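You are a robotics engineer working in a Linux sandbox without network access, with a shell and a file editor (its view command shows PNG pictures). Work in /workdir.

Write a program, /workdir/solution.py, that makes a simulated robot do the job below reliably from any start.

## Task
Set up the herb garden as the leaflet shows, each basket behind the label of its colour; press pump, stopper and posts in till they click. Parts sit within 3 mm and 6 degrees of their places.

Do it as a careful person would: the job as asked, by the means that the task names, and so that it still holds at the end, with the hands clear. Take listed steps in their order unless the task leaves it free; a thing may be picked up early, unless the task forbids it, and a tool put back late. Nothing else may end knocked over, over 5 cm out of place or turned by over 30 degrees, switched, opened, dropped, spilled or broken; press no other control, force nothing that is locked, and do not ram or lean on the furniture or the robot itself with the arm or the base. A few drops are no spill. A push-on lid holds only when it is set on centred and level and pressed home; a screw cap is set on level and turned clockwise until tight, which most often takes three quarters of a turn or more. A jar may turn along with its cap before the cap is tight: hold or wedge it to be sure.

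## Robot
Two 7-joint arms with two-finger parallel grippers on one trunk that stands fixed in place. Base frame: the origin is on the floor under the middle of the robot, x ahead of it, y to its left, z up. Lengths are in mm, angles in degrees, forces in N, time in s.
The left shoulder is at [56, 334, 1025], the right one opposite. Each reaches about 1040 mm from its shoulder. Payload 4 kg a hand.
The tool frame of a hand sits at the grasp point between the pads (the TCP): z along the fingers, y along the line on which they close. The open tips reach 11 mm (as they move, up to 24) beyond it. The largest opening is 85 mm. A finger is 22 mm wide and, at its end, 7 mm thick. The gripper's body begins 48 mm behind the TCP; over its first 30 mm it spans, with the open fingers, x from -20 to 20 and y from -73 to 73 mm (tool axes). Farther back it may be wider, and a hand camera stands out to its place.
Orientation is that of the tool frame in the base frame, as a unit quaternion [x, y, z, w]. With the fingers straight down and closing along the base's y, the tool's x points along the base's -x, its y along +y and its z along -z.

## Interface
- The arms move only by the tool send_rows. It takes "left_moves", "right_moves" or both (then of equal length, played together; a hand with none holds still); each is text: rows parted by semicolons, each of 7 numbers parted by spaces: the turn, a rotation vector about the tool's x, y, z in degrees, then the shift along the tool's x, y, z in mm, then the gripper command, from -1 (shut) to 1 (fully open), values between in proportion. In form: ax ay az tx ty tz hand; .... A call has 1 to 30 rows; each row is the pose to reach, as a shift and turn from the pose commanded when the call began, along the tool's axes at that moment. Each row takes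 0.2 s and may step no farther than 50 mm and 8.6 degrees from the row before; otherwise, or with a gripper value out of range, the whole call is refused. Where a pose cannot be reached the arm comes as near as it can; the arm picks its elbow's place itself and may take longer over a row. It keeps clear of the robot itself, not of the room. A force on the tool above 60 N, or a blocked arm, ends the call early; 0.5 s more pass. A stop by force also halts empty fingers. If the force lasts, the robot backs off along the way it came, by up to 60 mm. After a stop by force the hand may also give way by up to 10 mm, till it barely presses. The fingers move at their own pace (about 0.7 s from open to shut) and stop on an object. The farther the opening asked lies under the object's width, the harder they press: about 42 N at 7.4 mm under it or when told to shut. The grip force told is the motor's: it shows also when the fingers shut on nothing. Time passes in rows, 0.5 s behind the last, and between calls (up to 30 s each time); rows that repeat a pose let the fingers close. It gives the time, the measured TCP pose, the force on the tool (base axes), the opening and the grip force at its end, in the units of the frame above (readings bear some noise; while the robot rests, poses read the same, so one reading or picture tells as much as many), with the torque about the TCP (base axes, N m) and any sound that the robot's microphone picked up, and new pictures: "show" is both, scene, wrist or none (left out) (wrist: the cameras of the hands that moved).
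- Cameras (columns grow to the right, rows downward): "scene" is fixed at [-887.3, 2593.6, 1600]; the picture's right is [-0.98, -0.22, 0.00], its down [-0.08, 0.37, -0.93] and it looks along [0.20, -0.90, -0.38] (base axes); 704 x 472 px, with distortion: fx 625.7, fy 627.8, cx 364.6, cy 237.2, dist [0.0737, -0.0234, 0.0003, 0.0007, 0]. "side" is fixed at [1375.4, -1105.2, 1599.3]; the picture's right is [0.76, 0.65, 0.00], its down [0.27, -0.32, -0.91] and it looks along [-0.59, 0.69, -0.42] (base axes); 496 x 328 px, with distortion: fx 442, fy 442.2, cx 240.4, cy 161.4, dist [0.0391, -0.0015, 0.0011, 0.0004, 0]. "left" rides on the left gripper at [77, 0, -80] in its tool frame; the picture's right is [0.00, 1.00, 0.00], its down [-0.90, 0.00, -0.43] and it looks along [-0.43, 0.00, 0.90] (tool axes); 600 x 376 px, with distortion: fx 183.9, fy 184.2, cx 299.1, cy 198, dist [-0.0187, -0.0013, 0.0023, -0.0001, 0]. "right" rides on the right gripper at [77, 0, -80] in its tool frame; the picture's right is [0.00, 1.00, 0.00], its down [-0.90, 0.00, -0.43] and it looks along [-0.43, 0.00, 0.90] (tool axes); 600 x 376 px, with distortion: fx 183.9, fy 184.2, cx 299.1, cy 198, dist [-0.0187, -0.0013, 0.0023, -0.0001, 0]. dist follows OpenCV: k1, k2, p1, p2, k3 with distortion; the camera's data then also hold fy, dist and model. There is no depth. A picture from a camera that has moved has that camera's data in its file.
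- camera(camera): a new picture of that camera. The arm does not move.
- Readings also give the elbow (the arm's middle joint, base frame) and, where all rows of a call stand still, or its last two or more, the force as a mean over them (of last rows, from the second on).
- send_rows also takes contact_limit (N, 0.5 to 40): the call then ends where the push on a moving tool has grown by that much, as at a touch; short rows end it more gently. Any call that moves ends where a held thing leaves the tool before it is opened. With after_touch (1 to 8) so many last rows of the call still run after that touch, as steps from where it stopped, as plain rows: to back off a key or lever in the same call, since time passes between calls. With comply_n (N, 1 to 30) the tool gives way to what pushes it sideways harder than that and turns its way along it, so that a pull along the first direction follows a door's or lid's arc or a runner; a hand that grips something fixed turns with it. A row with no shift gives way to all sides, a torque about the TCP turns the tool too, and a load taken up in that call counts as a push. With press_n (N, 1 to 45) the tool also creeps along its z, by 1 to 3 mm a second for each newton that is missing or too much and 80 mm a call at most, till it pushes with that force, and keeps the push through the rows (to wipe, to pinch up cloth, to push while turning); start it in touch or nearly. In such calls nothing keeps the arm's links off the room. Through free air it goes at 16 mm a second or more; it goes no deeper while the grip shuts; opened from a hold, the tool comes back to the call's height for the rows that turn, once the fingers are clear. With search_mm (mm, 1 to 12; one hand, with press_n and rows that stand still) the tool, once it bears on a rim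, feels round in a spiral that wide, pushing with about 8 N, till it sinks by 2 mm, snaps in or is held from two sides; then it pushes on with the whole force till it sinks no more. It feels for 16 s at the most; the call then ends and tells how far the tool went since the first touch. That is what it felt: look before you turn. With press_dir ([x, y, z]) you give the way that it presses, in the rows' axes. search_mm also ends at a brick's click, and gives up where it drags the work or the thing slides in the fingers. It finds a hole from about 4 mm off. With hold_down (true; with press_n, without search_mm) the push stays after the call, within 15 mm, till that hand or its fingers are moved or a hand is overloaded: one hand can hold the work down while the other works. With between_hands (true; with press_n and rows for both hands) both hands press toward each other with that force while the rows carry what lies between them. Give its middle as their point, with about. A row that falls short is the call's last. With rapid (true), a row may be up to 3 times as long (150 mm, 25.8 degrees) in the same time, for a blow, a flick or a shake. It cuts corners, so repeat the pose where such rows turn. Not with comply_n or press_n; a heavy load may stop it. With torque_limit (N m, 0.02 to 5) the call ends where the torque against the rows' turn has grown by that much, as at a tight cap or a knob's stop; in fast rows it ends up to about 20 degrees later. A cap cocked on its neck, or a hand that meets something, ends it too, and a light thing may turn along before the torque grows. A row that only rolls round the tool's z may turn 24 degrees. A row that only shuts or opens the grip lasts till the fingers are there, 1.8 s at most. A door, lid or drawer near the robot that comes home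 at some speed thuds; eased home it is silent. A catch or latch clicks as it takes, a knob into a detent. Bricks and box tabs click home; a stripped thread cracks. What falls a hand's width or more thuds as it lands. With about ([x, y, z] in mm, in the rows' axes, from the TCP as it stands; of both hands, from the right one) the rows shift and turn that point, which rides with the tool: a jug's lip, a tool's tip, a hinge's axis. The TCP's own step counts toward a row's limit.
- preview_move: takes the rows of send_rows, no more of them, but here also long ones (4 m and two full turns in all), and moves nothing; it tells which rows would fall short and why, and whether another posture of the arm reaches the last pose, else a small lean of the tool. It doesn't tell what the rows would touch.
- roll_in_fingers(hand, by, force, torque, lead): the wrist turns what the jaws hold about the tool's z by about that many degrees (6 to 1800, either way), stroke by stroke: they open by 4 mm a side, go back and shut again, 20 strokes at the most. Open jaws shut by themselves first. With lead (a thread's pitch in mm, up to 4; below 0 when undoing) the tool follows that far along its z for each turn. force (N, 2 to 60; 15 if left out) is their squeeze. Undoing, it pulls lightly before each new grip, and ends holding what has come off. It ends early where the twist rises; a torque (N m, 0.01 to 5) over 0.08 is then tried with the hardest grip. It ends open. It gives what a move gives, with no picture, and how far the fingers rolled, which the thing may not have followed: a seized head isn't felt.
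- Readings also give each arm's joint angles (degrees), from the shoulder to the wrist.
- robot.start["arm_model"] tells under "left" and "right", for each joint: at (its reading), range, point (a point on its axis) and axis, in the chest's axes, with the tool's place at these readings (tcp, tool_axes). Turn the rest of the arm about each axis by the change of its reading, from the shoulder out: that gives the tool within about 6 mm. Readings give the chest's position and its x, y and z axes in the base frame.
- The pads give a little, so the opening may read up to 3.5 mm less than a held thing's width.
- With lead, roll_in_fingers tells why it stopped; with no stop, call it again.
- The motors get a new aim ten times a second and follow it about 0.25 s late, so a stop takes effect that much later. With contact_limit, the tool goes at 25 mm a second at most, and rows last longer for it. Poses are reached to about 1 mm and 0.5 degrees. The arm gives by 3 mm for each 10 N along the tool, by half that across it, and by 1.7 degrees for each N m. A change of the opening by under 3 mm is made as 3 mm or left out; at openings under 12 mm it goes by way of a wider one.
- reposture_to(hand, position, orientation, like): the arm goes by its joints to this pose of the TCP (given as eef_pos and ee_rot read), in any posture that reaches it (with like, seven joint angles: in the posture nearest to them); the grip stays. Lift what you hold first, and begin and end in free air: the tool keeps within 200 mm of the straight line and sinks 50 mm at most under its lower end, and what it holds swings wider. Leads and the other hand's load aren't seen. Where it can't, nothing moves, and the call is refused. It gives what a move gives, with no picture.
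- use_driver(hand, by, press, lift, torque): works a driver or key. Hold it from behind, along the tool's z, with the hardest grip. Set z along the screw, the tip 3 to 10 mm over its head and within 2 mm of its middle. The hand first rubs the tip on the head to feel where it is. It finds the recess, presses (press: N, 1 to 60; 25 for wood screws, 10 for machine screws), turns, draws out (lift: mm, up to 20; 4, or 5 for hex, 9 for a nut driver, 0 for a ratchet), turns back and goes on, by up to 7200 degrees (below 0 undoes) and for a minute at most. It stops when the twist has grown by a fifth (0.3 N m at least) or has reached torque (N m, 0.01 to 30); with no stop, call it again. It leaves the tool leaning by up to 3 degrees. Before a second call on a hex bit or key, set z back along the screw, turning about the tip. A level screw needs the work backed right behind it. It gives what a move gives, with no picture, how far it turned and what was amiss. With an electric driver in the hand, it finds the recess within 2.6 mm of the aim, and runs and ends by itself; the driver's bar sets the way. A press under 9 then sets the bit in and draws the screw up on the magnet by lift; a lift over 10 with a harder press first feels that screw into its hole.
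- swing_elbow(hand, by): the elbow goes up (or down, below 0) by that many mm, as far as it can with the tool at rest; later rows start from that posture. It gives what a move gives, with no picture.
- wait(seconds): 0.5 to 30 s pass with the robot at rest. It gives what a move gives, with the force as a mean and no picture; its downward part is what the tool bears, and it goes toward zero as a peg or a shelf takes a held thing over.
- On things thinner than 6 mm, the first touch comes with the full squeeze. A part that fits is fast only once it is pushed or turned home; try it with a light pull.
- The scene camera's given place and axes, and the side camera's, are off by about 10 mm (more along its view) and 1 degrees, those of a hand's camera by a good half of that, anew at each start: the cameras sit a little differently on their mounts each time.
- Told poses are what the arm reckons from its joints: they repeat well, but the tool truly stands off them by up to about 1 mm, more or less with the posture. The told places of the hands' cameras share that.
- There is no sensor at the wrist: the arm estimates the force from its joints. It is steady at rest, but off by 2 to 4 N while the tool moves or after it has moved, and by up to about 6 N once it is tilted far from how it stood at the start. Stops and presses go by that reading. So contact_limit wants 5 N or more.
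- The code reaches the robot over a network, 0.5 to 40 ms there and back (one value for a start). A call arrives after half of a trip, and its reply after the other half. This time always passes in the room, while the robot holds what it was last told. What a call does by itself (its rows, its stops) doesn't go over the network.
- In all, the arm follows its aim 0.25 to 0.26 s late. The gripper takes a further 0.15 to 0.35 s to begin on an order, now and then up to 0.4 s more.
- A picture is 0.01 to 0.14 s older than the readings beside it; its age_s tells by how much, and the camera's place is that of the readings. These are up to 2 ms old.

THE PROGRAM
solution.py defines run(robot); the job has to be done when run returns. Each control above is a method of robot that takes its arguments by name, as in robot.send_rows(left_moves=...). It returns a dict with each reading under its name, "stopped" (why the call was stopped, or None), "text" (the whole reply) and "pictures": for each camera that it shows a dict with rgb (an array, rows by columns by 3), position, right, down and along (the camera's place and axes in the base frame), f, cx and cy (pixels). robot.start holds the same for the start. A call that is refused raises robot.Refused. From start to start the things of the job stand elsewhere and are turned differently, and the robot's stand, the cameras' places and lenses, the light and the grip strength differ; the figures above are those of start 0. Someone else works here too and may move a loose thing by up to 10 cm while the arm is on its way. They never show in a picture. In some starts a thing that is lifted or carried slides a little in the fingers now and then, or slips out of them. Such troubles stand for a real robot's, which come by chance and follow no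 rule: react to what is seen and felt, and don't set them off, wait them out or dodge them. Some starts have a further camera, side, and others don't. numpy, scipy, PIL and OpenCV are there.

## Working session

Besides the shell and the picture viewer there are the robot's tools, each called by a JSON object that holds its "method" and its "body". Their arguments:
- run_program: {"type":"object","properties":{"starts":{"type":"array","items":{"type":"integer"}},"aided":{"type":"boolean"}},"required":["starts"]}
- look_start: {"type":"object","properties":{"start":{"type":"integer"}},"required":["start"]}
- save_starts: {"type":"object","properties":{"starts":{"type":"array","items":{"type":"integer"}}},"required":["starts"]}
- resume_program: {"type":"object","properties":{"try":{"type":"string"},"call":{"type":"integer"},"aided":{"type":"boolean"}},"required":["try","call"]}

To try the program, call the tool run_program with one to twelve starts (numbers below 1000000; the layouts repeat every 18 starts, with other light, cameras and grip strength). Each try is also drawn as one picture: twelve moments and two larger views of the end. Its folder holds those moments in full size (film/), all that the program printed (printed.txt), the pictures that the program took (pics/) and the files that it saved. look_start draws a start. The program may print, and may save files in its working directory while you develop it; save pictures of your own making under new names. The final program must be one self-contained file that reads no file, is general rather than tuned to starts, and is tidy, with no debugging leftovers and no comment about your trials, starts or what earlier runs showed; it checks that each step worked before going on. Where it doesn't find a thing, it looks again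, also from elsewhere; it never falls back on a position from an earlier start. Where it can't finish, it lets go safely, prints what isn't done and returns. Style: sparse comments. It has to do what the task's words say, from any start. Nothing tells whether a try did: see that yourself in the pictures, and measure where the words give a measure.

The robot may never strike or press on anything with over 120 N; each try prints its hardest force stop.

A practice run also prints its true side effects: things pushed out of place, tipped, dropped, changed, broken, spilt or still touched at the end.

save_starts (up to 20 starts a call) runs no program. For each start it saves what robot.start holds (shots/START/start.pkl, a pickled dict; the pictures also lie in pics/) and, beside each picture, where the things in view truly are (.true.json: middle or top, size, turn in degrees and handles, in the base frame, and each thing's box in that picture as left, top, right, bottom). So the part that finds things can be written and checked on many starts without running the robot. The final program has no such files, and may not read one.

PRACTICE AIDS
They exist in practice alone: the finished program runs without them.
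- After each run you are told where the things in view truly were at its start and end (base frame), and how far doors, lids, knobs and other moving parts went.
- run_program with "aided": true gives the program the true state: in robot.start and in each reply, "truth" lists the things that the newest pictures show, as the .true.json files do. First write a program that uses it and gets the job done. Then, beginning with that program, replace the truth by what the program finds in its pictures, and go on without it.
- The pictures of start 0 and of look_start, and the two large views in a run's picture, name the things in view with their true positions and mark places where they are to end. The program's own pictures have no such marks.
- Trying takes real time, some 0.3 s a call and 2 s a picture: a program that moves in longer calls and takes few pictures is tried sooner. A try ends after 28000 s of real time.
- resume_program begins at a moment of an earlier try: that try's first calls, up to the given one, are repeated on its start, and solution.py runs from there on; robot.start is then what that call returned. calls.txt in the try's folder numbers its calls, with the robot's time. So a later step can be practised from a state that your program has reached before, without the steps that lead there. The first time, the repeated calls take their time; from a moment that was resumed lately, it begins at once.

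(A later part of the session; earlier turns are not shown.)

```bash
cd /workdir; wc -l dev/src/*; head -c 5000 runs/025_start7/printed.txt
```

```text
  198 dev/src/10_geometry.py
   91 dev/src/20_parts.py
   56 dev/src/30_hand.py
  150 dev/src/40_view.py
   71 dev/src/45_calibrate.py
   94 dev/src/50_fit.py
  156 dev/src/55_find.py
  222 dev/src/60_plan.py
  158 dev/src/70_arm.py
  418 dev/src/80_job.py
 1614 total
[3 p0 9s]    reposture left [-50.  30. -35.  90.  35.  55.  17.] -> [-73.  16. -49.  95.   6.  61.  24.] 
[6 p0 18s]    reposture right [-50.  30. -35.  90.  35.  55.  17.] -> [-73.  16. -49.  94.   6.  61.  25.] 
[56 p16 141s] stock [] steps left 15 {'left': (array([-1.9,  4.9,  4.3,  0.1,  0.3,  0.2]), array([0.9, 0.9, 1. ])), 'right': (array([-4.5,  3.2,  9. , -0.1, -0.4, -0. ]), array([1. , 1. , 1.1]))}
[64 p18 172s] INSPECT pump left [640.7 280.8 749.5] err[ 0.7  0.8 -0.5] tilt 0/0 yaw -89.8/-90 pump 0.62/184
[69 p19 177s]    down left -0.0 xy [0.3 0.7] load [ 0.3  0.3 -0.8] w 60.4 
[72 p20 182s]   picked c12 tilt19 tw6 d481 last w 39.9/40.0 f 37.5 [  1  46  -7 100  28  15 -32] pump 0.59/109 TRUE[-0.4  0.6 -0.5] tilt 0/0
[75 p21 188s]   inhand [ 0.3 -0.1  0.3] [ 0.  -1.1 -0. ] pump 0.72/136 TRUE[ 0.1  0.8 -0.8] tilt 0/0
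[75 p21 188s]   over tilt21 tw22 d657 [ 17  60 -13  50  23  54 -33] tank 0.60/307 err[ 0.1  0.8 -0.5] tilt 0/0 yaw -90.0/-90
[78 p21 194s]    down left 4.7 xy [ 0.8 -0.6] load [-1.2  0.3  6.1] w 39.9 
[79 p21 198s]    bear [-5.   2.  12.3] [777.   84.8 772.4] [-0.2  0.4 -9.5] 
[80 p21 202s]    bear [-4.8  1.2 18.2] [776.8  84.9 772.2] [ -2.6   1.5 -15.3] 
[81 p21 206s]    bear [-4.5  1.  24.5] [776.3  85.2 771.7] [ -5.4   2.5 -22.2] 
[82 p21 210s]    stop None heard snap
[82 p21 210s]    bear [-1.7  0.5 31.4] [775.9  85.5 770.7] [ -8.7   3.5 -29. ] 
[83 p21 216s]    eased True [-1.5  0.2  3.1] [776.3  85.4 770.7]
[92 p23 231s] INSPECT stopper left [631.4 351.4 740.8] err[ 0.4  1.4 -2.2] tilt 0/0 stopper 0.83/188
[97 p24 238s]    down left -0.8 xy [ 0.6 -0.3] load [ 2.5  0.3 -0.1] w 34.0 
[100 p25 244s]   picked c9 tilt0 tw-1 d577 STAGE w 14.9/14.0 f 38.7 [-14  55 -22  78  24  52 -15] stopper 0.77/117 TRUE[ 0.2 -0.  -3. ] tilt 0/0
[103 p26 249s]   inhand [-0.6 -0.  -0.4] [ 0. -0. -0.] stopper 0.35/53 TRUE[ 0.3  0.9 -2.8] tilt 0/0
[103 p26 249s]   over tilt0 tw7 d585 [  9  54 -25  76  24  56 -24]
[105 p26 252s]    down left 2.3 xy [ 0.2 -0.3] load [-0.7  0.   5.1] w 14.9 
[117 p28 295s] INSPECT plug right [703.1 -95.5 756.2] err[ 0.1 -0.5  1.2] tilt 0/0 plug 0.56/154
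[122 p29 327s]    down left -0.5 xy [-0.4  0.4] load [-1.7  0.  -0.1] w 44.6 
[124 p29 331s]     grip 22.7: 23.1 f 1.4
[125 p30 332s]   picked c8 tilt10 tw10 d638 STAGE w 23.1/23.7 f 1.4 [  6  62 -32  61  33  54  -7] plug 0.63/95 TRUE[-0.7 -0.7 -0.1] tilt 2/0
[128 p31 338s]   inhand [-0.3  0.3 -0.2] [-0.3  0.5 -0.1] plug 0.32/104 TRUE[-0.5 -0.2  0.4] tilt 2/0
[128 p31 338s]   over tilt9 tw-3 d652 [ 22  61 -30  57  32  59 -20]
[130 p31 342s]    down left 1.7 xy [0.5 0.2] load [ 0.4 -1.   5.3] w 23.1 
[142 p33 385s] INSPECT plug left [640.3  57.5 755. ] err[ 0.3  0.5 -0. ] tilt 0/0 plug 0.61/140
[147 p34 417s]    down left -0.5 xy [ 0.1 -0.1] load [ 0.2  0.6 -0.8] w 43.9 
[149 p34 421s]     grip 22.7: 23.1 f 0.3
[153 p34 428s]     grip 22.3: 22.8 f 2.1
[154 p35 429s]   picked c7 tilt0 tw-4 d650 STAGE w 22.8/23.7 f 2.1 [ 16  61 -22  58  22  65  -7] plug 0.44/83 TRUE[ 0.3  0.3 -1.1] tilt 0/0
[157 p36 432s]   inhand [-0.3 -0.1 -0.2] [-0.   0.7  0. ] plug 0.43/94 TRUE[ 0.2  1.  -0.9] tilt 0/0
[157 p36 432s]   over tilt0 tw-4 d655 [ 16  60 -23  56  21  67  -6]
[159 p36 435s]    down left 1.7 xy [ 0.5 -0.5] load [-0.2  0.5  3.8] w 22.8 
[169 p38 472s] INSPECT plug left [640.8  55.4 755.3] err[0.8 0.4 0.3] tilt 0/0 plug 0.63/141
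[174 p39 502s]    down left -0.8 xy [0.5 0.4] load [-0.4 -0.6 -0.5] w 44.6 
[176 p39 506s]     grip 22.7: 22.8 f 1.9
[177 p40 507s]   picked c7 tilt0 tw-4 d651 STAGE w 22.8/23.7 f 1.9 [ 12  64 -33  57  32  67 -12] plug 0.46/83 TRUE[-0.4  1.4 -0.5] tilt 1/0
[180 p41 509s]   inhand [-0.3  0.  -0.2] [-0.2  0.4  0. ] plug 0.45/94 TRUE[ 0.2  0.9 -0. ] tilt 2/0
[180 p41 509s]   over tilt0 tw-4 d653 [ 12  62 -33  56  31  70 -11]
[182 p41 513s]    down left 1.2 xy [ 0.6 -0.3] load [-0.1  0.9  3.1] w 22.8 
[191 p43 547s] INSPECT plug left [639.9  55.3 755.3] err[0.9 1.3 0.3] tilt 0/0 plug 0.61/141
[196 p44 576s]    down left 0.2 xy [ 1.3 -0.1] load [-0.2 -1.   0.7] w 44.6 
[198 p44 580s]     grip 22.7: 23.1 f 0.1
[202 p44 588s]     grip 22.3: 22.8 f 2.0
[203 p45 589s]   picked c7 tilt0 tw-4 d650 STAGE w 22.8/23.7 f 2.0 [ 12  64 -36  57  35  68 -14] plug 0.49/83 TRUE[-0.   0.8 -0.8] tilt 1/0
[206 p46 591s]   inhand [-0.4 -0.2 -0.3] [ 0.1  0.6 -0. ] plug 0.42/93 TRUE[-0.4  0.5 -0.3] tilt 1/0
[206 p46 591s]   over tilt0 tw-4 d655 [ 11  63 -38  56  35  71 -14]
[210 p46 597s]    down left 1.3 xy [-0.  -0.3] load [-2.6  0.7  4.9] w 22.8 
[219 p48 631s] INSPECT plug left [640.1  56.  755.2] err[0.1 1.  0.2] tilt 0/0 plug 0.61/138
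[225 p49 664s]    down left -0.2 xy [0.  0.4] load [ 0.9 -1.3  0.4] w 44.6 
[227 p49 668s]     grip 22.7: 22.8 f 1.7
[228 p50 669s]   picked c7 tilt0 tw-4 d650 STAGE w 22.8/23.7 f 1.7 [ 10  65 -40  57  38  69 -16] plug 0.44/83 TRUE[ 0.4  0.5 -0.9] tilt 1/0
[231 p51 671s]   inhand [-0.2  0.  -0.1] [-0.3  0.5  0. ] plug 0.40/95 TRUE[ 0.4  1.3 -0.1] tilt 1/0
[231 p51 671s]   over tilt0 tw-4 d653 [ 10  6
```

```bash
cd /workdir; cat dev/src/60_plan.py dev/src/70_arm.py
```

```text
# ---------------------------------------------------------------- choosing grasps and ways

SHOULDERS = {"left": vec(56, 334, 1025), "right": vec(56, -334, 1025)}
UPPER_ARM, FOREARM, HAND_LENGTH, REACH = 421, 314, 310, 728
BACK_LINE = 845
LEAST_PLAY = 9
# Where a part may be held: the line of closing, a point between the pads, the width there and a cost.
HOLDS = {
    "pump": [(Y, (0, 0, 16), 40, 0), (X, (0, 0, 14), 25.4, 0)],
    "deck": [(side * Y, (30, 0, 23), 50, 0) for side in (1, -1)] + [(side * X, (30, 0, 23), 10, 0) for side in (1, -1)],
    "stopper": [(Y, (0, 0, 18), 14, 0), (Y, (0, 0, 7.5), 28, 8)],
    "basket": [(Y, (0, 0, 46), 36.8, 0), (Y, (0, 0, 37.5), 45, 8)],
    "plug": [(Y, (0, 0, 42), 23.5, 0), (Y, (0, 0, 30), 23, 3)],
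    "dome": [(Y, (0, 0, 13), 44.6, 0)],
    "post": [(Y, (0, 0, 104), 15, 0), (Y, (0, 0, 75), 15, 2)],
    "bar": [(X, (0, y, z), 44, abs(y) / 8 + z - 10) for y, z in ((0, 10), (0, 13), (-25, 10), (25, 10))]
    + [(Z, (x, 0, 8), 16, 3) for x in (-12, 12)],
}
# How far the pads' tips reach past that point, and how far their middle lies beside it.
BITES = [(11, 0), (7.5, 0), (4.5, 0)] + [(a, side * b) for a, b in ((7, 4), (5, 5), (3.3, 6.5)) for side in (1, -1)]
# The plug is let go this far over its seat, where the fingers are still clear of the basket.
DROP = {"plug": 9}

Leg = collections.namedtuple("Leg", "cost hand width pick target last")


@functools.cache
def grasps(kind):
    """The tool poses in a part's frame at which it can be held, with their widths and costs."""
    shape, found = SHAPES[kind], []
    pad = vec(*itertools.product(np.linspace(-12.2, 12.2, 13), [60], np.linspace(-37, 1.2, 19)))
    for (axis, point, nominal, cost), pitch, (past, beside) in itertools.product(HOLDS[kind], range(0, 360, 10), BITES):
        z = turn(axis * pitch) @ (X if axis[2] else Z)
        R = np.column_stack([np.cross(axis, z), axis, z])
        tips = point + R @ (beside, 0, past)
        width = 2 * (60 - Shape(shape.solids).hits(to_world(pose(tips, R), pad), -axis)[0].min())
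        G = pose(tips - z * tip_reach(nominal), R)
        if abs(width - nominal) < 1.5:
            hand = np.vstack([hand_points(round(nominal) + play)[PAD_POINTS:] for play in (0, LEAST_PLAY)])
            if (shape.distance(to_world(G, hand[:, :3])) > hand[:, 3]).all():
                found.append((G, width, cost + 10 / past + 6 / (11 - abs(beside))))
    return tuple(np.array(column) for column in zip(*found))


def gaps(tools, points, obstacles, back=BACK_LINE):
    """For each tool pose, the room left to the table, to the things at its back and to each obstacle."""
    P = (np.einsum("nij,mj->nmi", tools[:, :3, :3], points[:, :3]) + tools[:, None, :3, 3]).astype(np.float32)
    size = points[:, 3].astype(np.float32)
    low = P[..., 2] - size
    behind = back + 0.5 * np.maximum(P[..., 2] - BOARD_Z - 30, 0) - P[..., 0] - size
    rooms = [low.min(1) - TABLE_Z, behind.min(1)]
    for part in obstacles:
        corners = to_world(part.T, part.shape.hull)
        n, m = np.nonzero(low < corners[:, 2].max() + 25)
        Q, margin = P[n, m], size[m, None] + 25
        near = ((Q > corners.min(0) - margin) & (Q < corners.max(0) + margin)).all(1)
        rooms.append(np.full(len(tools), 25.0))
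        np.minimum.at(rooms[-1], n[near], part.distance(Q[near]) - size[m[near]])
    return np.minimum(rooms, 25)


def wrist_of(hand, tools):
    return tools[..., :3, 3] - HAND_LENGTH * tools[..., :3, 2] - SHOULDERS[hand]


def twist_of(hand, tools):
    """The turn of the tool about its z, from where the camera is on the side away from the shoulder; and that heading."""
    wrist = wrist_of(hand, tools)
    heading = np.degrees(np.arctan2(wrist[..., 1], wrist[..., 0]))
    twist = np.degrees(np.arctan2(tools[..., 1, 0] + tools[..., 0, 1], tools[..., 0, 0] - tools[..., 1, 1]))
    return (twist - heading + 180) % 360 - 180, heading


def strain(hand, tools, lift, slack=0):
    """A cost for the arm's posture at each tool pose; infinite out of its reach."""
    wrist, z = wrist_of(hand, tools), tools[..., :3, 2]
    span = norm(wrist)
    reach = np.maximum(span, norm(wrist + lift * Z))
    along = (UPPER_ARM ** 2 - FOREARM ** 2 + span ** 2) / (2 * span)
    up = unit(Z - unit(wrist) * unit(wrist)[..., 2:])
    elbow = unit(wrist) * along[..., None] + up * np.sqrt(np.maximum(UPPER_ARM ** 2 - along ** 2, 0))[..., None]
    tilt, twist = angle(z, -Z), np.abs(twist_of(hand, tools)[0])
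    cost = (np.maximum(reach - 670, 0) / 35) ** 2 + (np.maximum(450 - span, 0) / 50) ** 2 + (tilt / 50) ** 2 + (twist / 80) ** 2
    able = (reach < REACH + 2 * slack) & (span > 300) & (wrist[..., 0] > 180) & (tilt < 68 + 3 * slack) & (twist < 166 + slack)
    return np.where(able & (angle(wrist - elbow, z) < 108), cost, np.inf)


def stances(kind, T, G, widths, obstacles, hands=HANDS, slack=0):
    """For each hand and grasp of a part at T, the least cost over the part's symmetries, and that tool pose."""
    tools = T @ symmetries(kind)[None] @ G[:, None]
    costs = np.array([strain(hand, tools, 35 if kind == "bar" else 60, slack) for hand in hands])
    costs += 3 * np.maximum(-tools[..., 2, 0], 0)
    back = max(BACK_LINE, to_world(T, SHAPES[kind].hull)[:, 0].max() + 25)
    obstacles = [part for part in obstacles if norm(part.centre - T[:3, 3]) < part.shape.radius + 330]
    for width in np.unique(np.round(widths)):
        hand = np.vstack([hand_points(width)[:PAD_POINTS], hand_points(width + LEAST_PLAY)])
        for points in (hand[::9], hand):
            g, s = np.nonzero(np.isfinite(costs).any(0) & (np.round(widths) == width)[:, None])
            rooms = gaps(tools[g, s], points, obstacles, back)
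            crowding = (5 / (np.maximum(rooms, 0) + 1.5) - 5 / 26.5).sum(0) * (points is hand)
            costs[:, g, s] += np.where(rooms.min(0) < -slack, np.inf, crowding)
    return costs.min(2), tools[np.arange(len(G)), costs.argmin(2)]


def resting_places(part, obstacles):
    """Free poses on the board in which the part can be set down to be taken anew."""
    board = next(other for other in obstacles if other.kind == "board")
    spots = to_world(board.T, vec(*itertools.product(range(-90, 31, 15), range(-330, 331, 15), [12])))
    room = np.min([other.distance(spots + 20 * Z) for other in obstacles if other is not board], axis=0)
    room = np.minimum(room, np.min([s.distance(to_local(board.T, spots)) for s in board.shape.solids[1:]], axis=0))
    worth = np.minimum(room, 110) - 0.08 * np.abs(spots[:, 1]) - 0.3 * np.abs(spots[:, 0] - 630)
    tilts = {"pump": [(0, 0), (0, 90)], "dome": [(0, 0), (0, 90)], "basket": [(0, 0), (0, 73)],
             "plug": [(0, 0), (0, 85.6)], "post": [(0, 90)], "bar": [(0, 0), (0, 90), (0, -90)]}.get(part.kind, [(0, 0)])
    best = worth.argmax()
    second = np.argmax(worth - 999 * (norm(spots - spots[best]) < 150))
    here = np.clip(to_local(board.T, part.centre), (-100, -380, 12), (70, 380, 12))
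    places = []
    for spot in (spots[best], spots[second], to_world(board.T, here))[:3 if part.shape.radius > 100 else 2]:
        for tilt in tilts:
            turns = [0] if part.kind in ROUND and not any(tilt) else range(0, 360, 30)
            for yaw in turns[:6] if part.kind in ("pump", "bar") and not any(tilt) else turns:
                R = turn(yaw * Z) @ turn((*tilt, 0))
                T = pose(spot - R @ part.shape.centre, R)
                T[2, 3] = spot[2] - (part.shape.hull @ R[2]).min()
                skin = np.column_stack([part.shape.skin, 0 * part.shape.skin[:, 0]])
                if gaps(shifted(T, 7 * Z)[None], skin, obstacles).min() > 6:
                    places.append(T)
    return places


def route(part, goal, obstacles, shun=(), direct=False, hand=None):
    """The first leg of the cheapest way to bring a part to its goal (None: out of the way), by resting places if need be."""
    G, widths, quality = grasps(part.kind)
    poses = [part.T] if goal is None else [part.T, shifted(goal, (DROP.get(part.kind, 0) - 3 * (part.kind in CLICKING)) * Z)]
    costs, tools = map(list, zip(*[stances(part.kind, T, G, widths, obstacles) for T in poses]))
    for i, name in enumerate(HANDS):
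        costs[0][i] += 4 * (hand not in (name, None))
        for T in (T for shunned, T in shun if shunned == name):
            costs[0][i] += 5 * (np.abs(tools[0][i] - T) / (0.3, 0.3, 0.3, 25) < 1).all((1, 2))
    if not np.isfinite(costs[0]).any():
        return None
    if goal is None or (costs[0] + costs[1] + quality).min() > 26:
        if direct:
            return None
        for T in resting_places(part, obstacles):
            poses.append(T)
            costs.append(stances(part.kind, T, G, widths, obstacles)[0])
    costs = np.array(costs)
    legs = (costs[:, None] + costs[None] + quality).reshape(len(poses), len(poses), -1) + 6
    remaining = np.full(len(poses), np.inf)
    remaining[slice(1, None) if goal is None else 1] = 0
    for _ in range(3):
        remaining[1:] = np.minimum(remaining, (legs.min(2) + remaining).min(1))[1:]
    total = legs[0] + remaining[:, None]
    if not np.isfinite(total.min()):
        return None
    place, hand, grasp = np.unravel_index(total.argmin(), costs.shape)
    return Leg(total.min(), HANDS[hand], widths[grasp], tools[0][hand, grasp], poses[place], goal is not None and place == 1)


def between(hand, stops, step=35, turn_step=6.5):
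    """Tool poses along the stops, such that the wrist never winds through its rear."""
    marks = vec(*[np.r_[T[:3, 3], rotvec_of(swing(-Z, T[:3, 2])), sum(twist_of(hand, T))] for T in stops])
    poses = []
    for a, b in zip(marks, marks[1:]):
        count = int(max(norm(b[:3] - a[:3]) / step, (norm(b[3:6] - a[3:6]) + abs(b[6] - a[6])) / turn_step)) + 1
        poses += [pose(c[:3], turn(c[3:6]) @ orientation(c[6], 0)) for c in np.linspace(a, b, count + 1)[1:]]
    return poses


def way(hand, start, end, points, obstacles):
    """Stops from start to end: straight up, across at the least safe height, straight down."""
    def raised(T, height):
        wrist = wrist_of(hand, T)
        most = np.sqrt(max((REACH + 2) ** 2 - norm(wrist[:2]) ** 2, 0)) - wrist[2]
        return shifted(T, max(min(height - T[2, 3], most), 0) * Z)

    options = []
    for height in [0, *np.arange(min(start[2, 3], end[2, 3]) + 20, 1100, 20)]:
        first, last = raised(start, height), raised(end, height)
        line = between(hand, [first, last], 10, 3)
        for back in (0, 70, 140)[:3 if len(line) > 8 else 1]:
            middle = [raised(shifted(line[len(line) * k // 4], -back * X), height) for k in (1, 3)] if height else []
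            stops = [start, first, *middle, last, end]
            length = sum(norm(b[:3, 3] - a[:3, 3]) for a, b in zip(stops, stops[1:]))
            options.append((length + back, stops))
    best = None
    for length, stops in sorted(options, key=lambda option: option[0]):
        if best and length > best[0]:
            break
        tools = np.array(between(hand, stops[1:-1], 12, 4))
        room = gaps(tools, points, obstacles, max(BACK_LINE, start[0, 3], end[0, 3]) + 45).min()
        cost = length + 60 * max(18 - room, 0) + 60 * max(norm(wrist_of(hand, tools)).max() - REACH - 4, 0)
        if best is None or cost < best[0]:
            best = cost, room, stops
    return best[2] if best[1] > 2 else None


def vantages(hand, part, obstacles, count):
    """Tool poses from which the camera sees the part from close by and from different sides."""
    wrist = part.centre - SHOULDERS[hand]
    heading = np.degrees(np.arctan2(wrist[1], wrist[0]))
    tools = []
    for tilt, bearing, aside, height in itertools.product((20, 35, 50), range(0, 360, 30), (50, 100, 150), (180, 230, 290)):
        R = orientation(heading, tilt)
        tools.append(pose(part.centre + turn(bearing * Z) @ (aside, 0, height) - R @ CAMERA_MOUNT[:3, 3], R))
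    tools = np.array(tools)
    eyes = (tools @ CAMERA_MOUNT)[:, :3, 3]
    sight = np.einsum("nij,ni->nj", (tools @ CAMERA_MOUNT)[:, :3, :3], part.centre - eyes)
    right, down = sight[:, :2].T / sight[:, 2]
    cost = 0.4 * strain(hand, tools, 0) + norm(sight) / 60 + 8 * np.maximum(down, 0) + 4 * np.maximum(np.abs(right) - 0.7, 0)
    cost += 6 * np.maximum(-down - 0.6, 0) + 99 * (gaps(tools, hand_points(FULL_OPENING), [part, *obstacles]).min(0) < 20)
    P = to_world(part.T, part.shape.skin[::len(part.shape.skin) // 30 + 1])
    hidden = np.any([other.hides(eyes[:, None], P[None] + 2 * Z, 0) for other in obstacles], axis=0)
    cost += 8 * hidden.mean(1)
    chosen = []
    for _ in range(count):
        chosen.append(cost.argmin())
        cost = cost + 0.25 * np.maximum(55 - angle(eyes - part.centre, eyes[chosen[-1]] - part.centre), 0)
    return tools[chosen]


# ---------------------------------------------------------------- moving an arm

class Setback(Exception):
    """A step has gone wrong."""


class Slipped(Setback):
    """The held part has left the fingers."""


class Arm:
    def __init__(self, robot, name):
        self.robot, self.name, self.reply = robot, name, robot.start
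        self.side = np.sign(SHOULDERS[name][1])
        self.offset, self.mount, self.gain, self.unloaded = np.zeros(3), np.zeros(6), np.ones(3), np.zeros(3)
        self.command, self.aim, self.clicked = self.pose, FULL_OPENING, False
        self.rest = pose((450, 550 * self.side, 1050), orientation(0, 15))

    def read(self, key):
        return np.asarray(self.reply[f"{self.name}_{key}"], float)

    @property
    def pose(self):
        return pose(self.read("eef_pos") + self.offset, Rotation.from_quat(self.read("ee_rot")).as_matrix())

    @property
    def opening(self):
        return float(self.read("gripper_width"))

    @property
    def empty(self):
        return self.read("grip_force") < 0.4 or self.opening < 3

    @property
    def load(self):
        return self.read("wrist_force") - self.unloaded

    def rows(self, poses):
        rows, rotvec = [], np.zeros(3)
        for step in inverse(self.command) @ np.array(poses):
            short = rotvec_of(step[:3, :3])
            rotvec = min(short, short - 360 * unit(short), key=lambda r: norm(r - rotvec))
            rows.append(" ".join(f"{v:.4f}" for v in (*rotvec, *step[:3, 3], 2 * self.aim / FULL_OPENING - 1)))
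        return {f"{self.name}_moves": "; ".join(rows)}

    def send(self, poses, **options):
        """Plays the poses as one call; returns why it was stopped, if it was."""
        self.reply = self.robot.send_rows(**self.rows(poses), **options)
        stopped = self.reply["stopped"]
        self.command = self.pose if stopped else poses[-1]
        self.clicked |= "snap" in str(self.reply.get("heard"))
        if "left the tool" in str(stopped):
            raise Slipped("it has left the fingers")
        return stopped

    def path(self, stops, step=35):
        poses, start = [], self.command
        for stop in stops:
            if np.abs(stop - start).max() > 0.002:
                poses += between(self.name, [start, stop], step)[:-1] + [stop]
            start = stop
        return poses

    def follow(self, stops, step=35):
        """Moves through free air, and keeps the reckoned command in line with the readings."""
        poses = self.path(stops, step)
        for i in range(0, len(poses), 24):
            stopped = self.send(poses[i:i + 24])
            if stopped:
                raise Setback(stopped)
            miss = inverse(self.command) @ self.pose
            shift, tilt = miss[:3, 3], rotvec_of(miss[:3, :3])
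            share = 0.3 if norm(shift) < 2 and norm(tilt) < 0.5 else 1
            self.command = self.command @ pose(share * shift, turn(share * tilt))
            if norm(shift) > 12 or norm(tilt) > 2:
                raise Setback(f"the {self.name} arm fell short")

    def reach(self, T):
        """A short move that ends precisely."""
        for _ in range(3):
            self.follow([T], 15)
            if norm(self.pose[:3, 3] - T[:3, 3]) < 1.4 and norm(rotvec_of(T[:3, :3] @ self.pose[:3, :3].T)) < 0.5:
                break

    def able(self, stops):
        poses = self.path(stops)
        poses = poses[::-(len(poses) // 30 + 1)][::-1]
        return not poses or "fall short" not in self.robot.preview_move(**self.rows(poses))["text"]

    def unwind(self, T, elbow):
        """Goes to T by the joints, into a posture with the elbow swung out by that many degrees."""
        twist, heading = twist_of(self.name, T)
        like = [-self.side * heading - 0.45 * elbow, 30, -elbow, 90, elbow, 55, np.clip(-self.side * twist - elbow / 2, -150, 150)]
        self.reply = self.robot.reposture_to(hand=self.name, position=(T[:3, 3] - self.offset).tolist(), like=list(map(float, like)),
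                                             orientation=Rotation.from_matrix(T[:3, :3]).as_quat().tolist())
        self.command = self.pose
        if self.reply["stopped"]:
            raise Setback(self.reply["stopped"])

    def face_away(self):
        """Rolls the tool, the way that unwinds the wrist, till its camera is on the far side."""
        model = self.robot.start["arm_model"][self.name]
        winding = self.read("joint angles")[6] * np.sign(np.dot(model["axis"][6], model["tool_axes"][2]))
        x, y, _ = self.command[0, :3]
        roll = min(np.degrees(np.arctan2(y, x)) + vec(-360, 0, 360), key=lambda roll: abs(winding + roll))
        self.send([self.command @ pose(R=turn(roll * share * Z)) for share in np.linspace(0, 1, 13)[1:]])

    def grip(self, opening):
        self.aim = float(np.clip(opening, 0, FULL_OPENING))
        with contextlib.suppress(Slipped):
            self.send([self.command])
        self.reply = self.robot.wait(seconds=0.5)

    def pinch(self, width, force):
        """Grips a soft thing by trial, no closer than it takes to feel this force."""
        for under in np.arange(1, 4, 0.35):
            self.grip(width - under)
            if self.read("grip_force") > force:
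                return
            self.grip(width + 4)

    def feel_down(self, T):
        """Goes down to T till the tool meets something; returns the height that is left."""
        self.unloaded = self.read("wrist_force")
        for _ in range(4):
            height = self.pose[2, 3]
            if not self.send(between(self.name, [self.command, T], 5), contact_limit=7):
                break
            self.command = shifted(T, (self.pose[2, 3] - T[2, 3]) * Z)
            if height - self.pose[2, 3] < 1:
                break
        return self.pose[2, 3] - T[2, 3]

    def press(self):
        """Bends the arm's spring, more and more and so that the tool presses straight down; True after a click."""
        give = -0.75 * Z
        for force in (13, 20, 27, 33, 39, 44, 49):
            if self.clicked:
                break
            load, bend = self.load, self.command[:3, 3] - self.pose[:3, 3]
            if load[2] > 9:
                give = np.clip((bend + 0.3 * load * (1, 1, 0)) / load[2], (-0.45, -0.45, -1.2), (0.45, 0.45, -0.3))
            self.send([shifted(self.command, (give * force - bend) * share) for share in (0.25, 0.5, 0.75, 1, 1)])
        self.ease()
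        return self.clicked

    def ease(self):
        """Lets the arm's spring go back, straight, so that the tool no longer presses."""
        if norm(self.command[:3, 3] - self.pose[:3, 3]) > 1.5:
            self.send(self.path([pose(self.pose[:3, 3], self.command[:3, :3])], 5))

    def view(self):
        view = View(self.robot.camera(camera=self.name)["pictures"][self.name], self.name, self.opening)
        view.mount(self.mount)
        view.gain = self.gain
        return view
```

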